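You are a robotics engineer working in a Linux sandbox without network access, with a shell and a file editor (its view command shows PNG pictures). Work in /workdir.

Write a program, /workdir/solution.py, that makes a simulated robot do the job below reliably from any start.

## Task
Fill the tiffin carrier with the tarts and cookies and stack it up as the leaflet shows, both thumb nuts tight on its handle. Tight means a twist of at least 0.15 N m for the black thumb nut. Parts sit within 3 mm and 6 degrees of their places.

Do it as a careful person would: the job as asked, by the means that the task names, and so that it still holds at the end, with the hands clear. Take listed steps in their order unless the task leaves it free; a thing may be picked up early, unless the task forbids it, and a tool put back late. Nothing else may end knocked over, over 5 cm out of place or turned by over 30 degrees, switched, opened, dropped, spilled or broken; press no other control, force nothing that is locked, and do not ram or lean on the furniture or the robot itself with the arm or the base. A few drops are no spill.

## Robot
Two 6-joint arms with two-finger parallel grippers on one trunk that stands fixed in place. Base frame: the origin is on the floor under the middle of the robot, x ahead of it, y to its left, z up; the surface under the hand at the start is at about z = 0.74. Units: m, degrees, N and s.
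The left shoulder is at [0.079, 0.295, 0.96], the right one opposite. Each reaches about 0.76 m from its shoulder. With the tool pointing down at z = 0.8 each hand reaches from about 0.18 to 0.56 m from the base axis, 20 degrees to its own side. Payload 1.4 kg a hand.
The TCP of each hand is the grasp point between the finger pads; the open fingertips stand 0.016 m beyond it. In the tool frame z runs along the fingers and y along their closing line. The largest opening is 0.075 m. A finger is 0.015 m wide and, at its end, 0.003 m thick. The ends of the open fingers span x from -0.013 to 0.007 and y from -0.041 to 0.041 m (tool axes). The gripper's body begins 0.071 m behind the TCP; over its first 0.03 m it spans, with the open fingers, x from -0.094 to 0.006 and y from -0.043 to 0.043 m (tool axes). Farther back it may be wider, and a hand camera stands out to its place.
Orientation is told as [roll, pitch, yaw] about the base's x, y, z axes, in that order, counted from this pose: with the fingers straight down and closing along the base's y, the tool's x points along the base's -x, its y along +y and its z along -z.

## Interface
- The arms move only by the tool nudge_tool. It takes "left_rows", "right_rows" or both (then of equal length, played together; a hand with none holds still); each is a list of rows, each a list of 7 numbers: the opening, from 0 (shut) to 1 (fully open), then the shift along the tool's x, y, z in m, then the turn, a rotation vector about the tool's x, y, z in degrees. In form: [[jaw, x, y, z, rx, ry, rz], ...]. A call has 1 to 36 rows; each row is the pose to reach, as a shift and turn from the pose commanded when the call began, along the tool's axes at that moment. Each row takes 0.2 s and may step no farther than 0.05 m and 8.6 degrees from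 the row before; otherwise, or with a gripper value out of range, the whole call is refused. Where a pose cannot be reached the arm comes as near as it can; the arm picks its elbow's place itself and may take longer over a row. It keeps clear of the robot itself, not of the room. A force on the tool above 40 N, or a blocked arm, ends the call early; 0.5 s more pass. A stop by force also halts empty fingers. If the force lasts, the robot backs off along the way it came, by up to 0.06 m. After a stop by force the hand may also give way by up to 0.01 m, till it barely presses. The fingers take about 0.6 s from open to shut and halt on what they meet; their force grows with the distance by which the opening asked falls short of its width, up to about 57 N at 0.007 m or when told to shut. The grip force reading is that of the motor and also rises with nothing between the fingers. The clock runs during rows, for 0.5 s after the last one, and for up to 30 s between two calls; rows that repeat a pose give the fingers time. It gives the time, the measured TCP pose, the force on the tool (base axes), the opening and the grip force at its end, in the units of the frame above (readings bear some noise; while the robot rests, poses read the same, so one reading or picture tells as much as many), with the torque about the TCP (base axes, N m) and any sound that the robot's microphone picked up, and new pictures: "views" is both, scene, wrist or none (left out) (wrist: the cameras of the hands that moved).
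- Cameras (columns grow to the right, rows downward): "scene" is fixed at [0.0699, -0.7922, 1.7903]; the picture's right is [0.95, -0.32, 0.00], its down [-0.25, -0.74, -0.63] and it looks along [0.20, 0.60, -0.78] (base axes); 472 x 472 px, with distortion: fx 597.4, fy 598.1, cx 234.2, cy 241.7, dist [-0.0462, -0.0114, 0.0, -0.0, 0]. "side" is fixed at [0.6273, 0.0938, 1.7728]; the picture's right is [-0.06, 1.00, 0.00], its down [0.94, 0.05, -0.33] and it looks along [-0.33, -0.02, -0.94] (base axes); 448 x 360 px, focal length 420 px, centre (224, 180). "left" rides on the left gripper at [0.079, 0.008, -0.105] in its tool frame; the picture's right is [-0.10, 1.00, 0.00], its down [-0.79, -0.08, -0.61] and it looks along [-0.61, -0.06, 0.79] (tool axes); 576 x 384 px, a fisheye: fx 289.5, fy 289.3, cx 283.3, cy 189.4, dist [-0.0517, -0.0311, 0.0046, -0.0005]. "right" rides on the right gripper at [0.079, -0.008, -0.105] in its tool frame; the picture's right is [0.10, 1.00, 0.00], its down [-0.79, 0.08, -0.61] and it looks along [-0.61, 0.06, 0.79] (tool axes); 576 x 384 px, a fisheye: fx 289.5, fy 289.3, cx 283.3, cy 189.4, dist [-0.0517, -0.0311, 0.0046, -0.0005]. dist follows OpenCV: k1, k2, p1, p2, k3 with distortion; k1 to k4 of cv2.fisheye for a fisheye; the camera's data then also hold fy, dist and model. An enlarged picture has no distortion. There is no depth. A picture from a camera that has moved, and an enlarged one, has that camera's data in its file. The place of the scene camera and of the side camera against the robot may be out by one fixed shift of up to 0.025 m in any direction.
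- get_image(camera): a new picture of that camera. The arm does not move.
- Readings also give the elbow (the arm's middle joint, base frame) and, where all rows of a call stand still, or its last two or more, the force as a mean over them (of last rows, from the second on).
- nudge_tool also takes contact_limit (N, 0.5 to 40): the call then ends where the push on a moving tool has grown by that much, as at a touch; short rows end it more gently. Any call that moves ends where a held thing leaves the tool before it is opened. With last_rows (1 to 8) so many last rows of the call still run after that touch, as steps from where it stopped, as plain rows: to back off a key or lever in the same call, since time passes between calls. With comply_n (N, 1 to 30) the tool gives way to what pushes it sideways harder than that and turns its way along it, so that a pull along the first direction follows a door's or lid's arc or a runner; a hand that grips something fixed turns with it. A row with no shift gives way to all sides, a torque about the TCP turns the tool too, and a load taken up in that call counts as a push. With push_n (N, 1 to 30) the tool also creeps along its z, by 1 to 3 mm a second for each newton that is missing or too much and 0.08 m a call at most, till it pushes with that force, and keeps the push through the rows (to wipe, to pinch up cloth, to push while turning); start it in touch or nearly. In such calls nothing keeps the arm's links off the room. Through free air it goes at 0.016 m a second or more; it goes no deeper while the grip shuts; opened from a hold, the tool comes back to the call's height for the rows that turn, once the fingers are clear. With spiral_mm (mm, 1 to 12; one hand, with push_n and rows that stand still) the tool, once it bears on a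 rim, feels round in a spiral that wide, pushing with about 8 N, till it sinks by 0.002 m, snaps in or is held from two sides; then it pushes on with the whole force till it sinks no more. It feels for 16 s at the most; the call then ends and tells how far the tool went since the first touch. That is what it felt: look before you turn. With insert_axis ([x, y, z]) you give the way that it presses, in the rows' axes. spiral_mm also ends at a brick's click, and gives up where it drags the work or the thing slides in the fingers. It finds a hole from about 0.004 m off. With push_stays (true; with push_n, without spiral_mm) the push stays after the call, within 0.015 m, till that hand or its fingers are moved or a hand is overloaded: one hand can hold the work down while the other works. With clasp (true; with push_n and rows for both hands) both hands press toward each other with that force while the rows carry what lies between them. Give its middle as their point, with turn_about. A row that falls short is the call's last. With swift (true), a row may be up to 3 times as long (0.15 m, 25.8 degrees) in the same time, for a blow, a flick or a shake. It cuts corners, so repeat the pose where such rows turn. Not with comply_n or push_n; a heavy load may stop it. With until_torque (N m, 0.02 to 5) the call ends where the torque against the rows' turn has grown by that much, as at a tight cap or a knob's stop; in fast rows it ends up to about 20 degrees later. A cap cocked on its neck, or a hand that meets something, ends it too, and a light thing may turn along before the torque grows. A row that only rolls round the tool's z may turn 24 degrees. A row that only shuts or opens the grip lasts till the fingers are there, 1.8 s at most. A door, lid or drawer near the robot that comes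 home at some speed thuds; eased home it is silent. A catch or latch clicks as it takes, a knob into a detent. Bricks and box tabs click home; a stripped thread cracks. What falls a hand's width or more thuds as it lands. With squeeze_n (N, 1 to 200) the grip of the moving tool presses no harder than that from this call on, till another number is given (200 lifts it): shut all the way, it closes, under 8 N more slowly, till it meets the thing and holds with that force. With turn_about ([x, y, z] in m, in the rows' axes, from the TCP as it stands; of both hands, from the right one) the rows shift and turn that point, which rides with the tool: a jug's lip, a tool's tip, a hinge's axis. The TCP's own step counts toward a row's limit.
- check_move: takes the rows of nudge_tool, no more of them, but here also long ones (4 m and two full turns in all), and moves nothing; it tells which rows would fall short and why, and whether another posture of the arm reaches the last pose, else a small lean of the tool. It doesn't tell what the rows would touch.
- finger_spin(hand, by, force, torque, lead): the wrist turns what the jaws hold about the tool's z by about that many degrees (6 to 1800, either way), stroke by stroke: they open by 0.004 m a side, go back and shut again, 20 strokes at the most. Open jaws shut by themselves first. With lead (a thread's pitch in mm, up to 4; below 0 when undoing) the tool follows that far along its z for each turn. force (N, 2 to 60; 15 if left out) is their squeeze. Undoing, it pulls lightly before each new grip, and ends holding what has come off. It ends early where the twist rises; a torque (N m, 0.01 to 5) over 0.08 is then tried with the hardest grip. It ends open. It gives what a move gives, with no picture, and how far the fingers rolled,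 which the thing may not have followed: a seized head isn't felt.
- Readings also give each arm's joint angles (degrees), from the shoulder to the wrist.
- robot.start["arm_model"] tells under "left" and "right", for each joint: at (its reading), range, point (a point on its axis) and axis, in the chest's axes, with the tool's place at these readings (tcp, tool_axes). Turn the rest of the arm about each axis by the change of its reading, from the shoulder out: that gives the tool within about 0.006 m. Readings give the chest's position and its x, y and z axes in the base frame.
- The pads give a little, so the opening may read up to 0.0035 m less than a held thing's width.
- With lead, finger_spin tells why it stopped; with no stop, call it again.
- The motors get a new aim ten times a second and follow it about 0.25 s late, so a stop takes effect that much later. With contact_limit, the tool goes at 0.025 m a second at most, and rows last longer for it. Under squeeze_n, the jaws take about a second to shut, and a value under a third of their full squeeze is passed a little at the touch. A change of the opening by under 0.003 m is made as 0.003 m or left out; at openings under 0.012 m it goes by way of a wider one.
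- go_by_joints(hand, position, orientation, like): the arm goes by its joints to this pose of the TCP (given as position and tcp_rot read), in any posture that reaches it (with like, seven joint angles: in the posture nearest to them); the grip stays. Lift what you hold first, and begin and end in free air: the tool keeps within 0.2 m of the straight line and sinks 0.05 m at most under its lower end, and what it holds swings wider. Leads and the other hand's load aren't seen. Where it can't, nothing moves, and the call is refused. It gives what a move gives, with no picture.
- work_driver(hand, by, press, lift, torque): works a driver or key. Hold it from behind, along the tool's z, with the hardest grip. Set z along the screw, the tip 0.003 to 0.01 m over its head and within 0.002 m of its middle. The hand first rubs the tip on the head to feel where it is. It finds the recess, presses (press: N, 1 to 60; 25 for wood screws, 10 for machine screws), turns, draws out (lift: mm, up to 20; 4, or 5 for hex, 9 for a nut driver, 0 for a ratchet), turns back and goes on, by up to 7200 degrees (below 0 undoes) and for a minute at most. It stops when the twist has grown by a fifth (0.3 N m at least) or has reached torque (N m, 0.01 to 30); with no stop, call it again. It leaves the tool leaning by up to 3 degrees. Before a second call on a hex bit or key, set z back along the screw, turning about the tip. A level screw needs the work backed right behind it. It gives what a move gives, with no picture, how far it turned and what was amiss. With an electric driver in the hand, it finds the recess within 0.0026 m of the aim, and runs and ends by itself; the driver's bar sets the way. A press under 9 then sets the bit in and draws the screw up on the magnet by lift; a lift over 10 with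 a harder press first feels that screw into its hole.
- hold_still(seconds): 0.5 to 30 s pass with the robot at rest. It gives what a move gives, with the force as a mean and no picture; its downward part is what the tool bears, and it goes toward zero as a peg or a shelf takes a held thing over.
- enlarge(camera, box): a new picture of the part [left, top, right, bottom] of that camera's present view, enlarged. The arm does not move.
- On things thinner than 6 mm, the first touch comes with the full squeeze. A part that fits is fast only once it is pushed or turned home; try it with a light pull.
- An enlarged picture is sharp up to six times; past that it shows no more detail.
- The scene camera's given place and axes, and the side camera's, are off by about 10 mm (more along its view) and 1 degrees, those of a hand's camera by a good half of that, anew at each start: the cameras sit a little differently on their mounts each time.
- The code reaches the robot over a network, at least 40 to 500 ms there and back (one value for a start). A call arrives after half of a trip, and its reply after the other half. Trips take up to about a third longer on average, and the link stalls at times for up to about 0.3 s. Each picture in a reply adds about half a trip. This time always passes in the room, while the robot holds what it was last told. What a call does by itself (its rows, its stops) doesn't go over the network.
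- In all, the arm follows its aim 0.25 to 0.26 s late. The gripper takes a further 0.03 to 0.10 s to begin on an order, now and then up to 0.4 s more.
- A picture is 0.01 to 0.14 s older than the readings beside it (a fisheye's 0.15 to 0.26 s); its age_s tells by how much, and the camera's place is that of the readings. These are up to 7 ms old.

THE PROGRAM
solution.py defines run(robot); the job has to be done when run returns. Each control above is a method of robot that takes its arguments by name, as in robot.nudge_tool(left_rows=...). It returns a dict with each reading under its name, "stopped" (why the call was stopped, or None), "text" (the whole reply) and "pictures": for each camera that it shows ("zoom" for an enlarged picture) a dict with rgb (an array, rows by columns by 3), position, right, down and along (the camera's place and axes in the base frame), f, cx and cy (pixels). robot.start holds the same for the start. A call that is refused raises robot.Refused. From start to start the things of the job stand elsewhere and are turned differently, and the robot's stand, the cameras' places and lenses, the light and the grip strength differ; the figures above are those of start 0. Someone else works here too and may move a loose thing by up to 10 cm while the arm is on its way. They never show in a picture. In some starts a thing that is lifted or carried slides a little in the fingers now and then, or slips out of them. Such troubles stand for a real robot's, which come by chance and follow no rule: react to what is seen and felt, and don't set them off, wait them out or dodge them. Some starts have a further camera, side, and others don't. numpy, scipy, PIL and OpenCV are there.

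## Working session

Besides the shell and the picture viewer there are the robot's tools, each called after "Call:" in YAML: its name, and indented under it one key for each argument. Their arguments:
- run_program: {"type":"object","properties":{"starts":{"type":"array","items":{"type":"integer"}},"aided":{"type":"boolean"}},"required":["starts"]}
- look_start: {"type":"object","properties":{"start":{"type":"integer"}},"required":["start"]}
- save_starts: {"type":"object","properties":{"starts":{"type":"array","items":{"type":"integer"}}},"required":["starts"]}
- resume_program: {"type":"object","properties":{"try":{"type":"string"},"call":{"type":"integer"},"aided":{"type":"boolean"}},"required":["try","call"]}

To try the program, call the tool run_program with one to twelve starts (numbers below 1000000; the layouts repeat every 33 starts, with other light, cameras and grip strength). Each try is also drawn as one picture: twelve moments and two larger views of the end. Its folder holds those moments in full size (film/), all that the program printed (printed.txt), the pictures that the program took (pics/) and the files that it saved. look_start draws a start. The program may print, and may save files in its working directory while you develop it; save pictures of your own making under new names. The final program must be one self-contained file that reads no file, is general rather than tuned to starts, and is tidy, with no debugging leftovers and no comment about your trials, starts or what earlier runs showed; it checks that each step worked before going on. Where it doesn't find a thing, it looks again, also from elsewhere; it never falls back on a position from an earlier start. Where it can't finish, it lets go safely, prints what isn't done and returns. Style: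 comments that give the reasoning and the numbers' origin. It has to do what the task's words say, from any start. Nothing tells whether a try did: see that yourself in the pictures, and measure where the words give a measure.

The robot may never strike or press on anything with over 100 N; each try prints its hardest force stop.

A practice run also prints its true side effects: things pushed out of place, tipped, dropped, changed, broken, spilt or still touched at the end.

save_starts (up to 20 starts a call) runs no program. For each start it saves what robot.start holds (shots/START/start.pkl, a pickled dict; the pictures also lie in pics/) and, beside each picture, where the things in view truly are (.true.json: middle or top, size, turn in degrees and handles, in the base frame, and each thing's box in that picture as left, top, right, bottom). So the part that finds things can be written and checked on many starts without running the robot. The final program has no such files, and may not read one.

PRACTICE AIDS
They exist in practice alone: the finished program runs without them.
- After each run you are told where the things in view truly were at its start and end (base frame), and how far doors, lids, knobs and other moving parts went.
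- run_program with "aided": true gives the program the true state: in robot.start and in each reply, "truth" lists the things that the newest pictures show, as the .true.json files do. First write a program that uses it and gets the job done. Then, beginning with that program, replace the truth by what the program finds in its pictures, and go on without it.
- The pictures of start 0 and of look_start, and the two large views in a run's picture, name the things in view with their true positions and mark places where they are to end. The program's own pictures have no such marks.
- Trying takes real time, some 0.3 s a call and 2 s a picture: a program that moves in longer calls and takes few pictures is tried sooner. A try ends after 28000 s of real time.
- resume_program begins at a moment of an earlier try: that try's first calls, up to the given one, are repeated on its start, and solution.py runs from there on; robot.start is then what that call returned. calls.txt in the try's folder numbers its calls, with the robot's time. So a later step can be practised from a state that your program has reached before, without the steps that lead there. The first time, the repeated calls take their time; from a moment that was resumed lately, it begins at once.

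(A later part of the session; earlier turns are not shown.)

Call:
run_program:
  starts: [232,235,238,241,244,247,250,253,256,258,259,262]

```text
start 232: the program ran to its end; ended at 2721 s after 1174 calls; force stops 0; side effects: none; picture: runs/057_start232/film.png
truly, at the start (base frame, m): tiffin carrier base middle [0.414, 0.1, 0.803], turned -95.0 degrees; green tiffin tier middle [0.261, 0.447, 0.755], turned 89.0 degrees; baked pineapple tart middle [0.625, -0.089, 0.751], turned 69.0 degrees; baked pineapple tart middle [0.548, 0.031, 0.751], turned 16.0 degrees; baked pineapple tart middle [0.539, -0.036, 0.751], turned -165.0 degrees; baked pineapple tart middle [0.454, -0.167, 0.759], turned 131.0 degrees; yellow tiffin tier middle [0.304, 0.275, 0.755], turned 6.0 degrees; chocolate tart middle [0.199, -0.117, 0.751], turned 159.0 degrees; chocolate tart middle [0.348, -0.245, 0.751], turned -47.0 degrees; chocolate tart middle [0.347, -0.036, 0.759], turned -97.0 degrees; chocolate tart middle [0.557, -0.178, 0.751], turned 80.0 degrees; pink tiffin tier middle [0.498, 0.415, 0.755], turned -2.0 degrees; cashew cookie middle [0.341, -0.159, 0.759], turned -115.0 degrees; cashew cookie middle [0.445, -0.017, 0.759], turned 178.0 degrees; cashew cookie middle [0.23, -0.247, 0.751], turned -28.0 degrees; cashew cookie middle [0.275, -0.132, 0.759], turned -56.0 degrees
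truly, at the end (base frame, m): tiffin carrier base middle [0.414, 0.104, 0.803], turned -92.0 degrees; green tiffin tier middle [0.414, 0.103, 0.763], turned 88.0 degrees; baked pineapple tart middle [0.437, 0.124, 0.763], turned 111.0 degrees; baked pineapple tart middle [0.435, 0.081, 0.763], turned 0.0 degrees; baked pineapple tart middle [0.394, 0.126, 0.763], turned -61.0 degrees; yellow tiffin tier middle [0.414, 0.103, 0.793], turned 88.0 degrees; chocolate tart middle [0.393, 0.126, 0.793], turned 156.0 degrees; chocolate tart middle [0.439, 0.125, 0.793], turned 11.0 degrees; pink tiffin tier middle [0.414, 0.103, 0.823], turned -92.0 degrees; cashew cookie middle [0.391, 0.082, 0.822], turned -71.0 degrees; cashew cookie middle [0.437, 0.125, 0.822], turned 106.0 degrees; cashew cookie middle [0.435, 0.081, 0.822], turned -14.0 degrees; blue tiffin lid middle [0.414, 0.104, 0.852], turned -92.0 degrees; tiffin handle middle [0.414, 0.104, 0.875], turned -92.0 degrees; black thumb nut middle [0.412, 0.038, 0.861], turned -158.0 degrees; black thumb nut middle [0.417, 0.17, 0.861], turned -59.0 degrees
1174 The carrier is filled and stacked, and both nuts are tight.

start 235: the program ran to its end; ended at 3859 s after 1614 calls; force stops 0; side effects: none; picture: runs/057_start235/film.png
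truly, at the start (base frame, m): tiffin carrier base middle [0.54, 0.1, 0.803], turned -90.0 degrees; green tiffin tier middle [0.419, 0.481, 0.755], turned -8.0 degrees; baked pineapple tart middle [0.364, 0.091, 0.751], turned 52.0 degrees; baked pineapple tart middle [0.666, 0.021, 0.751], turned -104.0 degrees; baked pineapple tart middle [0.632, -0.069, 0.751], turned 170.0 degrees; baked pineapple tart middle [0.628, 0.076, 0.751], turned -133.0 degrees; yellow tiffin tier middle [0.387, 0.268, 0.755], turned -2.0 degrees; chocolate tart middle [0.295, -0.149, 0.751], turned 34.0 degrees; chocolate tart middle [0.349, -0.292, 0.751], turned -80.0 degrees; chocolate tart middle [0.386, -0.212, 0.756], turned -87.0 degrees; chocolate tart middle [0.544, -0.027, 0.759], turned -173.0 degrees; pink tiffin tier middle [0.636, 0.413, 0.755], turned 27.0 degrees; cashew cookie middle [0.326, -0.088, 0.755], turned 148.0 degrees; cashew cookie middle [0.347, 0.03, 0.751], turned 120.0 degrees; cashew cookie middle [0.638, -0.196, 0.751], turned -170.0 degrees; cashew cookie middle [0.431, -0.035, 0.759], turned -29.0 degrees
truly, at the end (base frame, m): tiffin carrier base middle [0.465, 0.079, 0.803], turned -88.0 degrees; green tiffin tier middle [0.465, 0.079, 0.763], turned -88.0 degrees; baked pineapple tart middle [0.444, 0.055, 0.763], turned 174.0 degrees; baked pineapple tart middle [0.486, 0.101, 0.763], turned 2.0 degrees; baked pineapple tart middle [0.488, 0.057, 0.763], turned -144.0 degrees; baked pineapple tart middle [0.444, 0.1, 0.763], turned -43.0 degrees; yellow tiffin tier middle [0.465, 0.079, 0.793], turned 92.0 degrees; chocolate tart middle [0.442, 0.099, 0.793], turned 67.0 degrees; chocolate tart middle [0.444, 0.055, 0.793], turned -49.0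 degrees; chocolate tart middle [0.486, 0.102, 0.793], turned 1.0 degrees; chocolate tart middle [0.488, 0.057, 0.793], turned 146.0 degrees; pink tiffin tier middle [0.465, 0.078, 0.823], turned -88.0 degrees; cashew cookie middle [0.443, 0.055, 0.822], turned -57.0 degrees; cashew cookie middle [0.487, 0.056, 0.822], turned 123.0 degrees; cashew cookie middle [0.485, 0.101, 0.822], turned -105.0 degrees; cashew cookie middle [0.442, 0.1, 0.822], turned 2.0 degrees
759 Setback with the four cashew pastries: the cashew is not at its place.
1168 Setback with putting on the nuts: the nut would not go onto the rods.
1614 The carrier is filled and stacked, and both nuts are tight.

start 238: the program ran to its end; ended at 2848 s after 1303 calls; force stops 0; side effects: none; picture: runs/057_start238/film.png
truly, at the start (base frame, m): tiffin carrier base middle [0.44, 0.06, 0.803], turned -82.0 degrees; green tiffin tier middle [0.282, 0.414, 0.755], turned 165.0 degrees; baked pineapple tart middle [0.57, -0.091, 0.751], turned -86.0 degrees; baked pineapple tart middle [0.4, -0.236, 0.759], turned 155.0 degrees; baked pineapple tart middle [0.3, -0.296, 0.751], turned 126.0 degrees; baked pineapple tart middle [0.538, -0.194, 0.751], turned -49.0 degrees; yellow tiffin tier middle [0.3, 0.25, 0.755], turned -93.0 degrees; chocolate tart middle [0.446, -0.047, 0.754], turned 179.0 degrees; chocolate tart middle [0.273, 0.082, 0.751], turned -103.0 degrees; chocolate tart middle [0.286, 0.002, 0.751], turned 65.0 degrees; chocolate tart middle [0.549, 0.102, 0.751], turned 90.0 degrees; pink tiffin tier middle [0.512, 0.38, 0.755], turned -41.0 degrees; cashew cookie middle [0.279, -0.154, 0.759], turned 9.0 degrees; cashew cookie middle [0.476, -0.143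, 0.759], turned -155.0 degrees; cashew cookie middle [0.225, -0.291, 0.751], turned -87.0 degrees; cashew cookie middle [0.211, -0.103, 0.751], turned -120.0 degrees
truly, at the end (base frame, m): tiffin carrier base middle [0.44, 0.062, 0.803], turned -83.0 degrees; green tiffin tier middle [0.44, 0.061, 0.763], turned 97.0 degrees; baked pineapple tart middle [0.414, 0.078, 0.763], turned 39.0 degrees; baked pineapple tart middle [0.419, 0.037, 0.763], turned -151.0 degrees; baked pineapple tart middle [0.463, 0.041, 0.763], turned -123.0 degrees; baked pineapple tart middle [0.458, 0.085, 0.763], turned -13.0 degrees; yellow tiffin tier middle [0.44, 0.061, 0.793], turned -83.0 degrees; chocolate tart middle [0.458, 0.085, 0.793], turned -150.0 degrees; chocolate tart middle [0.463, 0.042, 0.793], turned -53.0 degrees; chocolate tart middle [0.42, 0.036, 0.793], turned 45.0 degrees; chocolate tart middle [0.415, 0.08, 0.793], turned 125.0 degrees; pink tiffin tier middle [0.44, 0.061, 0.823], turned -83.0 degrees; cashew cookie middle [0.464, 0.042, 0.822], turned 30.0 degrees; cashew cookie middle [0.459, 0.085, 0.822], turned -118.0 degrees; cashew cookie middle [0.42, 0.035, 0.822], turned 39.0 degrees; cashew cookie middle [0.416, 0.08, 0.822], turned 109.0 degrees
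1303 The carrier is filled and stacked, and both nuts are tight.

start 241: the program ran to its end; ended at 3409 s after 1644 calls; force stops 0; side effects: none; picture: runs/057_start241/film.png
truly, at the start (base frame, m): tiffin carrier base middle [0.519, -0.015, 0.803], turned -103.0 degrees; green tiffin tier middle [0.361, 0.31, 0.755], turned -96.0 degrees; baked pineapple tart middle [0.558, -0.187, 0.759], turned -118.0 degrees; baked pineapple tart middle [0.587, -0.294, 0.759], turned -65.0 degrees; baked pineapple tart middle [0.63, -0.063, 0.751], turned -143.0 degrees; baked pineapple tart middle [0.679, 0.03, 0.751], turned -154.0 degrees; yellow tiffin tier middle [0.385, 0.149, 0.755], turned 1.0 degrees; chocolate tart middle [0.48, -0.351, 0.751], turned -6.0 degrees; chocolate tart middle [0.312, -0.078, 0.751], turned -162.0 degrees; chocolate tart middle [0.431, -0.145, 0.759], turned -172.0 degrees; chocolate tart middle [0.426, -0.338, 0.751], turned 159.0 degrees; pink tiffin tier middle [0.619, 0.324, 0.755], turned -59.0 degrees; cashew cookie middle [0.355, -0.403, 0.751], turned 160.0 degrees; cashew cookie middle [0.683, -0.148, 0.751], turned 74.0 degrees; cashew cookie middle [0.307, -0.131, 0.751], turned 98.0 degrees; cashew cookie middle [0.667, -0.211, 0.751], turned -153.0 degrees
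truly, at the end (base frame, m): tiffin carrier base middle [0.455, 0.001, 0.803], turned -94.0 degrees; green tiffin tier middle [0.455, 0.001, 0.763], turned -94.0 degrees; baked pineapple tart middle [0.477, 0.022, 0.763], turned 36.0 degrees; baked pineapple tart middle [0.476, -0.024, 0.763], turned -148.0 degrees; baked pineapple tart middle [0.431, -0.02, 0.763], turned 97.0 degrees; yellow tiffin tier middle [0.455, 0.001, 0.793], turned -94.0 degrees; chocolate tart middle [0.475, -0.022, 0.793], turned 18.0 degrees; chocolate tart middle [0.434, 0.024, 0.793], turned -149.0 degrees; chocolate tart middle [0.431, -0.02, 0.793], turned -158.0 degrees; pink tiffin tier middle [0.455, 0.001, 0.823], turned -94.0 degrees; cashew cookie middle [0.434, 0.024, 0.822], turned 156.0 degrees; cashew cookie middle [0.477, 0.021, 0.822], turned 130.0 degrees; cashew cookie middle [0.476, -0.023, 0.822], turned 109.0 degrees; cashew cookie middle [0.43, -0.02, 0.822], turned -126.0 degrees; blue tiffin lid middle [0.455, 0.001, 0.852], turned -94.0 degrees; tiffin handle middle [0.455, 0.001, 0.875], turned -94.0 degrees
1644 The carrier is filled and stacked, and both nuts are tight.

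start 244: the program ran to its end; ended at 2822 s after 1203 calls; force stops 0; side effects: none; picture: runs/057_start244/film.png
truly, at the start (base frame, m): tiffin carrier base middle [0.505, 0.099, 0.803], turned -78.0 degrees; green tiffin tier middle [0.325, 0.398, 0.755], turned -94.0 degrees; baked pineapple tart middle [0.343, -0.261, 0.751], turned -52.0 degrees; baked pineapple tart middle [0.324, -0.048, 0.759], turned 45.0 degrees; baked pineapple tart middle [0.484, -0.107, 0.759], turned 141.0 degrees; baked pineapple tart middle [0.377, 0.043, 0.751], turned -74.0 degrees; yellow tiffin tier middle [0.337, 0.236, 0.755], turned -3.0 degrees; chocolate tart middle [0.593, -0.069, 0.751], turned 65.0 degrees; chocolate tart middle [0.334, -0.165, 0.759], turned 99.0 degrees; chocolate tart middle [0.617, -0.003, 0.751], turned -48.0 degrees; chocolate tart middle [0.614, 0.094, 0.751], turned -170.0 degrees; pink tiffin tier middle [0.509, 0.425, 0.755], turned -6.0 degrees; cashew cookie middle [0.251, -0.081, 0.751], turned 133.0 degrees; cashew cookie middle [0.458, -0.043, 0.759], turned -81.0 degrees; cashew cookie middle [0.267, -0.206, 0.751], turned -83.0 degrees; cashew cookie middle [0.601, -0.126, 0.751], turned 2.0 degrees
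truly, at the end (base frame, m): tiffin carrier base middle [0.464, 0.087, 0.803], turned -88.0 degrees; green tiffin tier middle [0.464, 0.087, 0.763], turned -88.0 degrees; baked pineapple tart middle [0.485, 0.11, 0.763], turned 152.0 degrees; baked pineapple tart middle [0.442, 0.064, 0.763], turned -158.0 degrees; baked pineapple tart middle [0.486, 0.066, 0.763], turned -134.0 degrees; yellow tiffin tier middle [0.464, 0.087, 0.793], turned 92.0 degrees; chocolate tart middle [0.442, 0.064, 0.793], turned 77.0 degrees; chocolate tart middle [0.486, 0.066, 0.793], turned 143.0 degrees; chocolate tart middle [0.441, 0.108, 0.793], turned -15.0 degrees; chocolate tart middle [0.485, 0.11, 0.793], turned -77.0 degrees; pink tiffin tier middle [0.464, 0.087, 0.823], turned -88.0 degrees; cashew cookie middle [0.485, 0.066, 0.822], turned 163.0 degrees; cashew cookie middle [0.44, 0.108, 0.822], turned -94.0 degrees; cashew cookie middle [0.485, 0.11, 0.822], turned 41.0 degrees; cashew cookie middle [0.442, 0.064, 0.822], turned 5.0 degrees; blue tiffin lid middle [0.464, 0.087, 0.852], turned -88.0 degrees
1203 The carrier is filled and stacked, and both nuts are tight.

start 247: the program ran to its end; ended at 3445 s after 1469 calls; force stops 0; side effects: none; picture: runs/057_start247/film.png
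truly, at the start (base frame, m): tiffin carrier base middle [0.456, 0.142, 0.803], turned 21.0 degrees; green tiffin tier middle [0.318, 0.469, 0.755], turned -82.0 degrees; baked pineapple tart middle [0.273, -0.045, 0.759], turned -50.0 degrees; baked pineapple tart middle [0.22, -0.111, 0.751], turned 121.0 degrees; baked pineapple tart middle [0.477, -0.064, 0.759], turned -79.0 degrees; baked pineapple tart middle [0.219, 0.167, 0.751], turned -28.0 degrees; yellow tiffin tier middle [0.271, 0.303, 0.755], turned -4.0 degrees; chocolate tart middle [0.256, 0.094, 0.751], turned -105.0 degrees; chocolate tart middle [0.23, -0.194, 0.751], turned -63.0 degrees; chocolate tart middle [0.406, -0.048, 0.759], turned -90.0 degrees; chocolate tart middle [0.363, -0.132, 0.759], turned 99.0 degrees; pink tiffin tier middle [0.496, 0.483, 0.755], turned -52.0 degrees; cashew cookie middle [0.46, -0.009, 0.759], turned 101.0 degrees; cashew cookie middle [0.346, -0.195, 0.751], turned 118.0 degrees; cashew cookie middle [0.21, 0.032, 0.751], turned 89.0 degrees; cashew cookie middle [0.342, 0.007, 0.759], turned 167.0 degrees
truly, at the end (base frame, m): tiffin carrier base middle [0.378, 0.144, 0.803], turned 95.0 degrees; green tiffin tier middle [0.378, 0.144, 0.763], turned -85.0 degrees; baked pineapple tart middle [0.358, 0.12, 0.763], turned 16.0 degrees; baked pineapple tart middle [0.354, 0.164, 0.763], turned 125.0 degrees; baked pineapple tart middle [0.398, 0.168, 0.763], turned -1.0 degrees; baked pineapple tart middle [0.401, 0.125, 0.763], turned 39.0 degrees; yellow tiffin tier middle [0.379, 0.143, 0.793], turned -85.0 degrees; chocolate tart middle [0.356, 0.163, 0.793], turned -57.0 degrees; chocolate tart middle [0.403, 0.123, 0.793], turned -14.0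 degrees; chocolate tart middle [0.399, 0.166, 0.793], turned -27.0 degrees; pink tiffin tier middle [0.378, 0.143, 0.823], turned -85.0 degrees; cashew cookie middle [0.402, 0.123, 0.822], turned 76.0 degrees; cashew cookie middle [0.359, 0.119, 0.822], turned 125.0 degrees; cashew cookie middle [0.355, 0.162, 0.822], turned -10.0 degrees; cashew cookie middle [0.399, 0.167, 0.822], turned -112.0 degrees; blue tiffin lid middle [0.378, 0.144, 0.852], turned -85.0 degrees
97 Setback with the green tier: the green is not at its place.
521 Setback with the four chocolate pastries: the chocolate is not at its place.
1040 Setback with putting on the nuts: no nut is to be seen.
1469 The carrier is filled and stacked, and both nuts are tight.

start 250: the program ran to its end; ended at 2372 s after 1215 calls; force stops 0; side effects: none; picture: runs/057_start250/film.png
truly, at the start (base frame, m): tiffin carrier base middle [0.461, -0.036, 0.803], turned -91.0 degrees; green tiffin tier middle [0.264, 0.268, 0.755], turned -2.0 degrees; baked pineapple tart middle [0.203, -0.3, 0.751], turned 80.0 degrees; baked pineapple tart middle [0.327, -0.293, 0.759], turned 115.0 degrees; baked pineapple tart middle [0.466, -0.155, 0.756], turned -43.0 degrees; baked pineapple tart middle [0.323, -0.225, 0.759], turned 85.0 degrees; yellow tiffin tier middle [0.296, 0.094, 0.755], turned -1.0 degrees; chocolate tart middle [0.206, -0.223, 0.751], turned 13.0 degrees; chocolate tart middle [0.407, -0.198, 0.759], turned 151.0 degrees; chocolate tart middle [0.356, -0.41, 0.751], turned -57.0 degrees; chocolate tart middle [0.44, -0.329, 0.759], turned 93.0 degrees; pink tiffin tier middle [0.575, 0.286, 0.755], turned 39.0 degrees; cashew cookie middle [0.564, -0.019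, 0.751], turned 138.0 degrees; cashew cookie middle [0.553, -0.314, 0.751], turned 59.0 degrees; cashew cookie middle [0.232, -0.408, 0.751], turned -87.0 degrees; cashew cookie middle [0.268, -0.124, 0.751], turned -7.0 degrees
truly, at the end (base frame, m): tiffin carrier base middle [0.459, -0.034, 0.803], turned -91.0 degrees; green tiffin tier middle [0.459, -0.034, 0.763], turned -91.0 degrees; baked pineapple tart middle [0.437, -0.012, 0.763], turned 19.0 degrees; baked pineapple tart middle [0.482, -0.013, 0.763], turned -141.0 degrees; baked pineapple tart middle [0.481, -0.056, 0.763], turned 176.0 degrees; baked pineapple tart middle [0.435, -0.056, 0.763], turned 143.0 degrees; yellow tiffin tier middle [0.46, -0.034, 0.793], turned -91.0 degrees; chocolate tart middle [0.481, -0.057, 0.793], turned 175.0 degrees; chocolate tart middle [0.438, -0.011, 0.793], turned 58.0 degrees; chocolate tart middle [0.436, -0.055, 0.793], turned 15.0 degrees; chocolate tart middle [0.482, -0.012, 0.793], turned 123.0 degrees; pink tiffin tier middle [0.459, -0.034, 0.823], turned 89.0 degrees; cashew cookie middle [0.436, -0.055, 0.822], turned 85.0 degrees; cashew cookie middle [0.479, -0.057, 0.822], turned -45.0 degrees; cashew cookie middle [0.437, -0.012, 0.822], turned 22.0 degrees; blue tiffin lid middle [0.459, -0.034, 0.852], turned -91.0 degrees
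1215 The carrier is filled and stacked, and both nuts are tight.

start 253: the program ran to its end; ended at 3139 s after 1399 calls; force stops 0; side effects: tiffin chocolate2 broken; picture: runs/057_start253/film.png
truly, at the start (base frame, m): tiffin carrier base middle [0.466, 0.011, 0.803], turned -96.0 degrees; green tiffin tier middle [0.298, 0.311, 0.755], turned -114.0 degrees; baked pineapple tart middle [0.543, -0.225, 0.751], turned -156.0 degrees; baked pineapple tart middle [0.327, -0.366, 0.751], turned 23.0 degrees; baked pineapple tart middle [0.362, -0.063, 0.751], turned 76.0 degrees; baked pineapple tart middle [0.429, -0.19, 0.759], turned -2.0 degrees; yellow tiffin tier middle [0.295, 0.15, 0.755], turned 0.0 degrees; chocolate tart middle [0.199, -0.236, 0.751], turned 19.0 degrees; chocolate tart middle [0.221, -0.147, 0.751], turned 22.0 degrees; chocolate tart middle [0.336, -0.214, 0.759], turned 102.0 degrees; chocolate tart middle [0.274, -0.353, 0.751], turned 15.0 degrees; pink tiffin tier middle [0.502, 0.309, 0.755], turned 90.0 degrees; cashew cookie middle [0.251, 0.048, 0.751], turned -141.0 degrees; cashew cookie middle [0.564, -0.164, 0.751], turned 2.0 degrees; cashew cookie middle [0.355, -0.144, 0.759], turned -137.0 degrees; cashew cookie middle [0.234, -0.265, 0.754], turned -89.0 degrees
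truly, at the end (base frame, m): tiffin carrier base middle [0.462, 0.008, 0.803], turned -95.0 degrees; green tiffin tier middle [0.463, 0.008, 0.763], turned -95.0 degrees; baked pineapple tart middle [0.487, 0.027, 0.763], turned -117.0 degrees; baked pineapple tart middle [0.445, 0.031, 0.763], turned -169.0 degrees; baked pineapple tart middle [0.483, -0.015, 0.763], turned 102.0 degrees; yellow tiffin tier middle [0.461, 0.009, 0.795], turned -95.0 degrees; chocolate tart middle [0.483, -0.017, 0.791], turned 177.0 degrees; chocolate tart middle [0.488, 0.031, 0.794], turned -41.0 degrees; chocolate tart middle [0.449, 0.026, 0.798], turned -30.0 degrees; chocolate tart middle [0.438, -0.013, 0.795], turned 111.0 degrees; pink tiffin tier middle [0.502, 0.309, 0.755], turned 90.0 degrees; cashew cookie middle [0.251, 0.048, 0.751], turned -141.0 degrees; cashew cookie middle [0.564, -0.164, 0.751], turned 2.0 degrees; cashew cookie middle [0.355, -0.144, 0.759], turned -137.0 degrees; cashew cookie middle [0.235, -0.264, 0.754], turned -92.0 degrees; blue tiffin lid middle [0.475, 0.162, 0.754], turned 0.0 degrees
418 Setback with the four chocolate pastries: the chocolate is not at its place.
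744 Setback with the four chocolate pastries: the right hand fell short of its goal.
917 Setback with the four chocolate pastries: the chocolate slipped in the fingers.
972 Setback with the four chocolate pastries: the right hand fell short of its goal.
1199 Setback with the four chocolate pastries: the chocolate is no longer in the hand.
1270 Setback with the four chocolate pastries: the right hand fell short of its goal.
1327 Setback with the four chocolate pastries: the right hand fell short of its goal.
1396 Setback with the four chocolate pastries: the chocolate is no longer in the hand.
1399 Not done: the four chocolate pastries, the pink tier, the four cashew pastries, the lid, the handle, putting on the nuts, tightening the nuts.

start 256: the program ran to its end; ended at 3263 s after 1488 calls; force stops 0; side effects: none; picture: runs/057_start256/film.png
truly, at the start (base frame, m): tiffin carrier base middle [0.438, 0.004, 0.803], turned -98.0 degrees; green tiffin tier middle [0.269, 0.302, 0.755], turned 7.0 degrees; baked pineapple tart middle [0.554, 0.033, 0.751], turned -145.0 degrees; baked pineapple tart middle [0.227, -0.011, 0.751], turned 167.0 degrees; baked pineapple tart middle [0.287, -0.383, 0.751], turned 28.0 degrees; baked pineapple tart middle [0.468, -0.177, 0.759], turned 158.0 degrees; yellow tiffin tier middle [0.269, 0.156, 0.755], turned 8.0 degrees; chocolate tart middle [0.53, -0.138, 0.751], turned 61.0 degrees; chocolate tart middle [0.253, -0.18, 0.759], turned 139.0 degrees; chocolate tart middle [0.537, -0.061, 0.751], turned 92.0 degrees; chocolate tart middle [0.368, -0.358, 0.751], turned -124.0 degrees; pink tiffin tier middle [0.632, 0.299, 0.755], turned 95.0 degrees; cashew cookie middle [0.532, -0.19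, 0.751], turned 89.0 degrees; cashew cookie middle [0.344, -0.278, 0.759], turned 23.0 degrees; cashew cookie middle [0.516, -0.248, 0.751], turned -69.0 degrees; cashew cookie middle [0.211, -0.272, 0.751], turned 13.0 degrees
truly, at the end (base frame, m): tiffin carrier base middle [0.44, 0.006, 0.803], turned -96.0 degrees; green tiffin tier middle [0.44, 0.006, 0.763], turned 84.0 degrees; baked pineapple tart middle [0.459, -0.02, 0.763], turned 163.0 degrees; baked pineapple tart middle [0.415, -0.015, 0.763], turned 130.0 degrees; baked pineapple tart middle [0.464, 0.027, 0.763], turned 111.0 degrees; baked pineapple tart middle [0.418, 0.031, 0.763], turned -89.0 degrees; yellow tiffin tier middle [0.44, 0.005, 0.793], turned -96.0 degrees; chocolate tart middle [0.415, -0.013, 0.792], turned 101.0 degrees; chocolate tart middle [0.459, -0.018, 0.793], turned 167.0 degrees; chocolate tart middle [0.464, 0.025, 0.793], turned 87.0 degrees; chocolate tart middle [0.42, 0.029, 0.793], turned -146.0 degrees; pink tiffin tier middle [0.439, 0.005, 0.823], turned 84.0 degrees; cashew cookie middle [0.418, 0.03, 0.822], turned -159.0 degrees; cashew cookie middle [0.458, -0.021, 0.822], turned -28.0 degrees; cashew cookie middle [0.463, 0.025, 0.822], turned -29.0 degrees; cashew cookie middle [0.415, -0.013, 0.822], turned 111.0 degrees
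484 Setback with the four chocolate pastries: the chocolate slipped in the fingers.
988 Setback with the handle: the handle slipped in the fingers.
1488 The carrier is filled and stacked, and both nuts are tight.

start 258: the program ran to its end; ended at 2805 s after 1287 calls; force stops 0; side effects: none; picture: runs/057_start258/film.png
truly, at the start (base frame, m): tiffin carrier base middle [0.531, 0.14, 0.803], turned -95.0 degrees; green tiffin tier middle [0.392, 0.451, 0.755], turned -4.0 degrees; baked pineapple tart middle [0.36, -0.06, 0.759], turned 87.0 degrees; baked pineapple tart middle [0.504, 0.008, 0.759], turned 130.0 degrees; baked pineapple tart middle [0.332, 0.101, 0.751], turned 119.0 degrees; baked pineapple tart middle [0.457, -0.057, 0.759], turned 144.0 degrees; yellow tiffin tier middle [0.367, 0.299, 0.755], turned 3.0 degrees; chocolate tart middle [0.316, 0.026, 0.751], turned 42.0 degrees; chocolate tart middle [0.308, -0.166, 0.751], turned 87.0 degrees; chocolate tart middle [0.644, 0.215, 0.751], turned 108.0 degrees; chocolate tart middle [0.695, 0.149, 0.751], turned -119.0 degrees; pink tiffin tier middle [0.648, 0.518, 0.755], turned 180.0 degrees; cashew cookie middle [0.442, -0.222, 0.751], turned -69.0 degrees; cashew cookie middle [0.632, 0.009, 0.751], turned -81.0 degrees; cashew cookie middle [0.705, 0.014, 0.751], turned 17.0 degrees; cashew cookie middle [0.322, -0.228, 0.751], turned -124.0 degrees
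truly, at the end (base frame, m): tiffin carrier base middle [0.417, 0.124, 0.803], turned -90.0 degrees; green tiffin tier middle [0.417, 0.124, 0.763], turned -90.0 degrees; baked pineapple tart middle [0.439, 0.146, 0.763], turned 177.0 degrees; baked pineapple tart middle [0.395, 0.146, 0.763], turned 9.0 degrees; baked pineapple tart middle [0.439, 0.102, 0.763], turned 74.0 degrees; baked pineapple tart middle [0.393, 0.102, 0.763], turned -24.0 degrees; yellow tiffin tier middle [0.416, 0.124, 0.793], turned 90.0 degrees; chocolate tart middle [0.396, 0.102, 0.793], turned 21.0 degrees; chocolate tart middle [0.395, 0.146, 0.793], turned 115.0 degrees; chocolate tart middle [0.439, 0.101, 0.793], turned 47.0 degrees; chocolate tart middle [0.438, 0.146, 0.793], turned -78.0 degrees; pink tiffin tier middle [0.417, 0.124, 0.823], turned 90.0 degrees; cashew cookie middle [0.395, 0.102, 0.823], turned -22.0 degrees; cashew cookie middle [0.438, 0.102, 0.823], turned -68.0 degrees; cashew cookie middle [0.715, 0.018, 0.751], turned 12.0 degrees; cashew cookie middle [0.439, 0.145, 0.823], turned -125.0 degrees
862 Setback with the four cashew pastries: no hand can bring the cashew to its place.
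929 Setback with the four cashew pastries: no hand can bring the cashew to its place.
1002 Setback with the four cashew pastries: the fingers did not close on the cashew.
1067 Setback with the four cashew pastries: no hand can bring the cashew to its place.
1121 Setback with the four cashew pastries: no hand can bring the cashew to its place.
1179 Setback with the four cashew pastries: no hand can bring the cashew to its place.
1228 Setback with the four cashew pastries: no hand can bring the cashew to its place.
1286 Setback with the four cashew pastries: no hand can bring the cashew to its place.
1287 Not done: the four cashew pastries, the lid, the handle, putting on the nuts, tightening the nuts.

start 259: the program ran to its end; ended at 2690 s after 1250 calls; force stops 0; side effects: none; picture: runs/057_start259/film.png
truly, at the start (base frame, m): tiffin carrier base middle [0.461, 0.043, 0.803], turned -97.0 degrees; green tiffin tier middle [0.253, 0.35, 0.755], turned 87.0 degrees; baked pineapple tart middle [0.289, -0.328, 0.751], turned 155.0 degrees; baked pineapple tart middle [0.57, -0.081, 0.751], turned 135.0 degrees; baked pineapple tart middle [0.398, -0.213, 0.759], turned 21.0 degrees; baked pineapple tart middle [0.569, 0.059, 0.751], turned 105.0 degrees; yellow tiffin tier middle [0.293, 0.174, 0.755], turned -6.0 degrees; chocolate tart middle [0.304, -0.17, 0.759], turned -81.0 degrees; chocolate tart middle [0.292, -0.09, 0.759], turned -3.0 degrees; chocolate tart middle [0.353, -0.289, 0.751], turned -84.0 degrees; chocolate tart middle [0.214, 0.037, 0.751], turned -128.0 degrees; pink tiffin tier middle [0.451, 0.376, 0.755], turned 146.0 degrees; cashew cookie middle [0.22, -0.243, 0.751], turned 90.0 degrees; cashew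 cookie middle [0.497, -0.199, 0.755], turned -178.0 degrees; cashew cookie middle [0.211, -0.066, 0.751], turned 116.0 degrees; cashew cookie middle [0.549, -0.162, 0.751], turned -13.0 degrees
truly, at the end (base frame, m): tiffin carrier base middle [0.461, 0.043, 0.803], turned -97.0 degrees; green tiffin tier middle [0.461, 0.044, 0.763], turned 83.0 degrees; baked pineapple tart middle [0.478, 0.019, 0.763], turned -115.0 degrees; baked pineapple tart middle [0.441, 0.068, 0.763], turned 128.0 degrees; baked pineapple tart middle [0.435, 0.025, 0.763], turned 73.0 degrees; baked pineapple tart middle [0.485, 0.062, 0.763], turned -158.0 degrees; yellow tiffin tier middle [0.461, 0.043, 0.793], turned 83.0 degrees; chocolate tart middle [0.441, 0.068, 0.793], turned -30.0 degrees; chocolate tart middle [0.48, 0.019, 0.793], turned 50.0 degrees; chocolate tart middle [0.487, 0.063, 0.793], turned -23.0 degrees; chocolate tart middle [0.436, 0.024, 0.793], turned 3.0 degrees; pink tiffin tier middle [0.461, 0.043, 0.823], turned 83.0 degrees; cashew cookie middle [0.03, -0.163, 0.057], turned -24.0 degrees; cashew cookie middle [0.487, 0.062, 0.823], turned -159.0 degrees; cashew cookie middle [0.441, 0.069, 0.823], turned 4.0 degrees; cashew cookie middle [0.437, 0.024, 0.823], turned -8.0 degrees
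108 Setback with the green tier: no hand can bring the green to its place.
751 Setback with the four cashew pastries: the cashew slipped in the fingers.
860 Setback with the four cashew pastries: no cashew is to be seen.
967 Setback with the four cashew pastries: no cashew is to be seen.
1020 Setback with the four cashew pastries: no cashew is to be seen.
1069 Setback with the four cashew pastries: no cashew is to be seen.
1132 Setback with the four cashew pastries: no cashew is to be seen.
1185 Setback with the four cashew pastries: no cashew is to be seen.
1247 Setback with the four cashew pastries: no cashew is to be seen.
1250 Not done: the four cashew pastries, the lid, the handle, putting on the nuts, tightening the nuts.

start 262: the program ran to its end; ended at 3343 s after 1454 calls; force stops 0; side effects: none; picture: runs/057_start262/film.png
truly, at the start (base frame, m): tiffin carrier base middle [0.5, -0.016, 0.803], turned -8.0 degrees; green tiffin tier middle [0.292, 0.375, 0.755], turned 164.0 degrees; baked pineapple tart middle [0.205, -0.133, 0.751], turned -10.0 degrees; baked pineapple tart middle [0.217, -0.285, 0.751], turned -115.0 degrees; baked pineapple tart middle [0.269, -0.047, 0.751], turned 59.0 degrees; baked pineapple tart middle [0.425, -0.283, 0.759], turned -12.0 degrees; yellow tiffin tier middle [0.3, 0.155, 0.755], turned -3.0 degrees; chocolate tart middle [0.206, -0.007, 0.751], turned -19.0 degrees; chocolate tart middle [0.408, -0.195, 0.759], turned -121.0 degrees; chocolate tart middle [0.36, -0.352, 0.751], turned 102.0 degrees; chocolate tart middle [0.295, -0.353, 0.751], turned -162.0 degrees; pink tiffin tier middle [0.49, 0.303, 0.755], turned 178.0 degrees; cashew cookie middle [0.458, -0.174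, 0.759], turned -81.0 degrees; cashew cookie middle [0.523, -0.121, 0.751], turned -159.0 degrees; cashew cookie middle [0.328, -0.208, 0.759], turned -21.0 degrees; cashew cookie middle [0.538, -0.273, 0.751], turned 154.0 degrees
truly, at the end (base frame, m): tiffin carrier base middle [0.444, 0.027, 0.803], turned 95.0 degrees; green tiffin tier middle [0.444, 0.027, 0.763], turned 94.0 degrees; baked pineapple tart middle [0.423, 0.004, 0.763], turned 39.0 degrees; baked pineapple tart middle [0.467, 0.007, 0.763], turned 94.0 degrees; baked pineapple tart middle [0.419, 0.048, 0.763], turned -68.0 degrees; yellow tiffin tier middle [0.444, 0.026, 0.793], turned -86.0 degrees; chocolate tart middle [0.421, 0.047, 0.793], turned -60.0 degrees; chocolate tart middle [0.467, 0.006, 0.793], turned -159.0 degrees; chocolate tart middle [0.425, 0.003, 0.793], turned -178.0 degrees; chocolate tart middle [0.465, 0.05, 0.793], turned -68.0 degrees; pink tiffin tier middle [0.444, 0.026, 0.823], turned 95.0 degrees; cashew cookie middle [0.419, 0.046, 0.822], turned -97.0 degrees; cashew cookie middle [0.464, 0.051, 0.822], turned -126.0 degrees; cashew cookie middle [0.467, 0.005, 0.822], turned 27.0 degrees; cashew cookie middle [0.425, 0.004, 0.822], turned -162.0 degrees; blue tiffin lid middle [0.444, 0.026, 0.852], turned -85.0 degrees
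1454 The carrier is filled and stacked, and both nuts are tight.
```

```bash
cd /workdir; grep -c "leant" runs/057_*/log.txt; grep -n "=====\|Setback" runs/057_start259/log.txt | sed -n 14,24p
```

```text
runs/057_start232/log.txt:0
runs/057_start235/log.txt:0
runs/057_start238/log.txt:0
runs/057_start241/log.txt:0
runs/057_start244/log.txt:0
runs/057_start247/log.txt:0
runs/057_start250/log.txt:0
runs/057_start253/log.txt:0
runs/057_start256/log.txt:0
runs/057_start258/log.txt:0
runs/057_start259/log.txt:0
runs/057_start262/log.txt:0
227:===== stack ['yellow'] 415
265:===== put_in ['chocolate'] 458
293:===== put_in ['chocolate'] 509
321:===== put_in ['chocolate'] 553
343:===== put_in ['chocolate'] 593
371:===== review [] 638
382:===== stack ['pink'] 649
424:===== put_in ['cashew'] 694
446:===== put_in ['cashew'] 731
457:Setback with the four cashew pastries: the cashew slipped in the fingers.
458:===== recover [] 751
```

```bash
cd /workdir; cat src/j_job.py src/l_run.py
```

```text
# ---------------------------------------------------------------------------------------------
# The job.
# ---------------------------------------------------------------------------------------------
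HOLES = {"tier": 21 * MM, "lid": 0.0, "handle": 0.0, "nut": 0.0}  # how high up on a part its holes begin
BERTH = 13 * MM  # a part is brought over the carrier so high above what it could strike
IN_PLACE = 2.2 * MM  # the task's 3 mm, less twice the error of a fit


def stack_on(shape, kind, T):
    return Shape(*shape.solids, *[Placed(solid, T) for solid in SHAPES[kind].solids])


class Stacker(Handler):
    def __init__(self, robot):
        super().__init__(robot)
        self.filled = 0  # how many tiers have been seen to be rightly filled
        self.rounds = 0  # how often the open tier has been found wanting

    def look_at_work(self, arm, just_seen=False):
        """Find the part in the hand and the carrier in one picture, so that the arm's errors cancel between them."""
        if arm.load.small:
            view = self.look_at_carrier(arm, arm.load)
        else:
            view = self.refit_carrier(arm.look(np.r_[arm.load.bulk(2 * MM), self.carrier.bulk(8 * MM)]), just_seen)
        self.check_load(arm, view)

    def aim(self, arm, place, height=0.0):
        """The tool pose that brings the part in the hand height over its place in the carrier."""
        return self.carrier.T @ raised(place, height) @ inv(arm.held)

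    def misses(self, thing, place):
        """By how much each of the part's holes is off its rod's tip, in the carrier's frame."""
        holes = np.array([[ROD_X * s, 0, HOLES[thing.kind]] for s in ((0,) if thing.small else SIDES)])
        return apply(inv(self.carrier.T) @ thing.T, holes) - np.c_[apply(place, holes)[:, :2], np.full(len(holes), ROD_TOP)]

    def hover(self, arm, place, height):
        """Bring the part in the hand straight over its place; the arm gets there up to 8 mm off, and its camera tells how."""
        # From there a large part hides most of the carrier, so it is first held a little beyond, as the camera sees it.
        goal = self.aim(arm, place, height)
        sight = unit((pos(self.carrier.T) - pos(goal @ arm.mount)) * [1, 1, 0])
        beyond = arm.within_reach(shift(*sight * 45 * MM) @ lifted(goal, 15 * MM))
        peek = not arm.load.small and self.clear_test(arm, arm.opening, 0.01)(beyond)
        if peek:
            self.go(arm, beyond)
            self.look_at_work(arm)
        self.go(arm, self.aim(arm, place, height))
        self.look_at_work(arm, just_seen=peek)
        arm.settle(self.aim(arm, place, height), within=1.5 * MM, tries=2)

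    def thread(self, arm, place):
        """Get the part's holes over the tips of the rods."""
        thing = arm.load
        tips = ROD_TOP - HOLES[thing.kind] - place[2, 3]
        self.hover(arm, place, ROD_TOP - place[2, 3] + BERTH)
        # How far off a nut is from the camera is the least sure, so after a miss it is tried nearer and farther.
        sight = unit((thing.middle - pos(arm.T @ arm.mount)) @ self.carrier.T[:3, :3] * [1, 1, 0])
        for attempt, beyond in enumerate((0, 2.5, -2.5, 0, 5, -5, 7.5, -7.5)):
            goal = shift(*sight * beyond * MM * thing.small) @ place
            arm.follow([self.aim(arm, goal, tips + 3 * MM)], pace=0.008, rest=0, shake=True)
            for _ in range(3):
                arm.settle(self.aim(arm, goal, tips + 3 * MM), within=0.6 * MM, tries=2)
                self.look_at_work(arm, just_seen=True)
                if norm(self.misses(thing, goal)[:, :2]).max() < 0.9 * MM:
                    break
            # Press 7 mm past the tips: friction swallows 2, and the rest would take 6 N. A circling that dies away finds a hole just missed.
            radius = 3 * MM if thing.small else min(attempt, 2) * MM
            start, d = arm.T, gap(thing.T, self.carrier.T @ raised(goal, tips - 7 * MM))[:3]
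            circles = radius * np.r_[0, 0, 0.6, np.linspace(1, 0.15, 16 if radius else 2), 0]
            arm.play_poses(start, [shift(*d * min(1, (k + 1) / 3)) @ shift(r * math.cos(1.1 * k), r * math.sin(1.1 * k)) @ start
                                   for k, r in enumerate(circles)])
            self.look_at_work(arm, just_seen=True)
            if self.misses(thing, goal)[:, 2].max() < -2 * MM:
                # A part that is on the rods follows a little farther; one that only seemed so stays behind or slips aside.
                arm.press(4 * MM)
                d[2] -= 4 * MM
                self.look_at_work(arm, just_seen=True)
                misses = self.misses(thing, goal)
                if misses[:, 2].max() < -5 * MM and norm(misses[:, :2]).max() < 4 * MM:
                    return
            arm.press(d[2])
        raise Failed("the %s would not go onto the rods" % thing.name)

    def slide_down(self, arm, place):
        """Lower the part along the rods, and tell whether it got down; friction may stop it once or twice on the way."""
        for _ in range(3):
            arm.follow([self.aim(arm, place, 2 * MM)], pace=0.006, contact_limit=12)
            self.look_at_work(arm)
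            if (inv(self.carrier.T) @ arm.load.T)[2, 3] < place[2, 3] + 5 * MM:
                return True
        return False

    def stack(self, name):
        """Put a tier, the lid or the handle on."""
        arm, place = self.fetch(name, [shift(z=LEVELS[name])], ROD_TOP - LEVELS[name] + BERTH)
        for _ in range(2):
            self.thread(arm, place)
            if self.slide_down(arm, place):
                break
        else:
            raise Failed("the %s would not slide down the rods" % name)
        arm.follow([self.aim(arm, place, -1.5 * MM)], pace=0.004)
        self.let_go(arm)
        self.loose = [t for t in self.loose if t.name != name]
        self.check_stacked(arm, name)

    def check_stacked(self, arm, name):
        """See that this part lies in its place on the carrier, and count it as part of the carrier."""
        place = shift(z=LEVELS[name])
        thing = Thing(name, KINDS[name], self.carrier.T @ place)
        view = arm.look(np.r_[thing.corners(10 * MM), thing.at(self.carrier.T).corners()])
        whole = Thing("base", "base", self.carrier.T, stack_on(self.carrier.shape, thing.kind, place))
        refit(whole, view, [4, 4, 4, 0.7, 0.7, 2], steps_around(view, whole.middle, 5 * MM, 6 * MM, MM, 1.5))
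        under, thing.T = self.carrier.at(whole.T), whole.T @ place
        refit(under, view, [1, 1, 2, 0.3, 0.3, 0.5], None, [thing])
        # The tier under it lends some of its edges to a part that isn't there, so the bar is higher than elsewhere.
        seen = refit(thing, view, [1, 1, 4, 2, 2, 1], grid([0], [0], span(12 * MM, MM), [0], [0], [0]), [under], 0.46)
        d = gap(under.T @ place, thing.T)
        if not seen or norm(d[:3]) > 3 * MM or norm(d[3:]) > 3:
            raise Failed("the %s does not sit in its place" % thing.name)
        self.stacked.append(name)
        self.carrier.T, self.carrier.shape, self.filling = under.T, whole.shape, []

    def compartments(self):
        return [raised(T, LEVELS[self.stacked[-1]]) for T in COMPARTMENTS]

    def put_in(self, name):
        """Put one pastry into the open tier."""
        free = [T for T in self.compartments() if all(norm(pos(T) - pos(other)) > 0.015 for other in self.filling)]
        height = TIER_HEIGHT - TIER_FLOOR + BERTH
        arm, place = self.fetch(name, free, height)
        thing = arm.load
        self.hover(arm, place, height)
        # It is let go just over the floor, since pressing it down would shift it in the light grip.
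        arm.follow([self.aim(arm, place, 2.5 * MM)], pace=0.008, rest=0, shake=True)
        for _ in range(3):
            arm.settle(self.aim(arm, place, 2 * MM), within=0.6 * MM, tries=2)
            self.look_at_work(arm)
            if norm(gap(thing.T, self.carrier.T @ place)[:2]) < 0.8 * MM:
                break
        else:
            arm.settle(self.aim(arm, place, 2 * MM), within=0.6 * MM, tries=2)
        self.let_go(arm)
        thing.T = self.carrier.T @ place
        if self.look_at_part(arm, thing):
            self.filling.append(inv(self.carrier.T) @ thing.T)
            self.loose.remove(thing)
        else:
            self.review()

    def review(self):
        """Look into the open tier from above. A pastry that is off its place counts as loose again."""
        places, found, name = self.compartments(), {}, PASTRIES[len(self.stacked) - 1]
        self.loose = [t for t in self.loose if not self.in_carrier(t)]
        tier = Thing("tier", "tier", raised(self.carrier.T, LEVELS[self.stacked[-1]]))
        for _, (arm, pose) in zip(range(3), self.viewpoints(tier.middle)):
            self.go(arm, pose, OPEN)
            self.look_at_carrier(arm, tier)
            for k, place in enumerate(places):
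                upright = Thing(name, "pastry", self.carrier.T @ place)
                view = arm.look(upright.corners(12 * MM))
                seen, score, lead = examine(upright, view, [self.carrier])
                if lead < 0.1:  # from straight above, a chocolate tart looks much the same either way up
                    seen = upright
                if score > max(0.3, found.get(k, (0,))[0]) and self.refit_standing(seen, view, [self.carrier]):
                    found[k] = score, inv(self.carrier.T) @ seen.T
            if sum(score > 0.45 for score, _ in found.values()) >= max(len(self.filling), 1):
                break
        # Each round of setting straight may disturb another pastry, so the bar comes down toward the task's own.
        allowed, self.filling = min(IN_PLACE + 0.25 * MM * self.rounds, 2.8 * MM), []
        for k, (_, T) in found.items():
            if lean(T) < 6 and norm(pos(T) - pos(places[k])) < allowed:
                self.filling.append(T)
            else:
                self.loose.append(Thing(name, "pastry", self.carrier.T @ T))
                self.loose[-1].examined = True
        self.filled = len(self.stacked) - (len(self.filling) < 4)

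    def fill(self, name):
        """A piece of work on the open tier: the next pastry, or the check of all four."""
        if len(self.filling) < 4:
            return self.put_in(name)
        self.review()
        self.rounds = self.rounds + 1 if len(self.filling) < 4 else 0
        if self.rounds > 6:
            raise Failed("the %s pastries do not all sit in their places" % name)


# ---------------------------------------------------------------------------------------------
# The whole job, and getting over setbacks.
# ---------------------------------------------------------------------------------------------
SETBACKS = 7  # a step is given up after so many


class Job(Fastener):
    def open_steps(self):
        """The leaflet's steps that are still to do, each in words and as a piece of work toward it."""
        steps = [(self.carrier, "finding the parts", self.first_survey), (self.seated, "setting the base ready", self.seat_base)]
        for k, name in enumerate(LARGE):
            steps.append((name in self.stacked, "the %s" % (name + " tier" if name in TIERS else name), partial(self.stack, name)))
            if name in TIERS:
                steps.append((self.filled > k, "the four %s pastries" % PASTRIES[k], partial(self.fill, PASTRIES[k])))
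        steps += [(len(self.nuts) == 2, "putting on the nuts", self.start_nut), (self.tight, "tightening the nuts", self.fasten)]
        return [(words, work) for done, words, work in steps if not done]

    def empty_hands(self):
        for arm in self.arms:
            if arm.load:
                arm.grip(0)  # time for the fingers to close if the part has gone
                if not arm.holds():
                    self.falls[arm.load.name] = arm.load.middle[:2]
                    self.loose, arm.load = [t for t in self.loose if t is not arm.load], None
            if arm.opening == 0 and not arm.load:
                arm.grip(min(arm.width + 9 * MM, OPEN))
        for arm in self.arms:
            if arm.load:
                self.check_load(arm, arm.look(arm.load.corners(15 * MM)))
                move = self.move_aside(arm.load, [Move(0.0, arm, arm.grasp)])
                self.put_down(arm, move.end if move.arm else arm.origin)

    def recover(self, sway):
        """Set down what is held and find out how things stand, on the table and on the carrier."""
        self.empty_hands()
        if not self.carrier:
            return
        self.survey(sway)
        for name in LARGE[len(self.stacked):][:1]:
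            # The part that is due and isn't on the table may have slid down the rods.
            if self.filled >= min(len(self.stacked), 3) and all(t.name != name for t in self.loose):
                self.check_stacked(self.go_to_see(raised(self.carrier.T, LEVELS[name] + 0.01)), name)
        if self.stacked and self.stacked[-1] in TIERS:
            self.review()
        if "handle" in self.stacked:
            for owner in self.arms:
                self.nuts.setdefault(owner, ROD_TOP - 8 * MM)
                if not self.look_at_nut(self.go_to_see(self.nut_of(owner).T), owner):
                    del self.nuts[owner]

    def go_to_see(self, T):
        for arm, pose in self.viewpoints(pos(T)):
            self.go(arm, pose, OPEN)
            return arm
        raise Failed("no hand can get a view of the carrier")

    def do(self, troubles):
        """Work through the steps; troubles are the errors that count as a setback."""
        setbacks, sound = {}, True
        while self.open_steps():
            words, work = self.open_steps()[0]
            try:
                if sound:
                    work()
                else:
                    self.recover(sway=setbacks.get(words, 1) % 3 - 1)
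                sound = True
            except troubles as trouble:
                print("Setback with %s: %s." % (words, trouble))
                setbacks[words], sound = setbacks.get(words, 0) + 1, False
                if setbacks[words] > SETBACKS:
                    return

    def withdraw(self, troubles):
        for action in [self.empty_hands] * 3 + [partial(self.park, arm) for arm in self.arms]:
            try:
                action()
            except troubles as trouble:
                print("Setback in withdrawing: %s." % trouble)


def run(robot):
    job = Job(robot)
    troubles = Failed, robot.Refused, ValueError, IndexError  # the last two come of pictures that show nothing to go by
    job.do(troubles)
    job.withdraw(troubles)
    undone = [words for words, _ in job.open_steps()]
    print("Not done: %s." % ", ".join(undone) if undone else "The carrier is filled and stacked, and both nuts are tight.")
```

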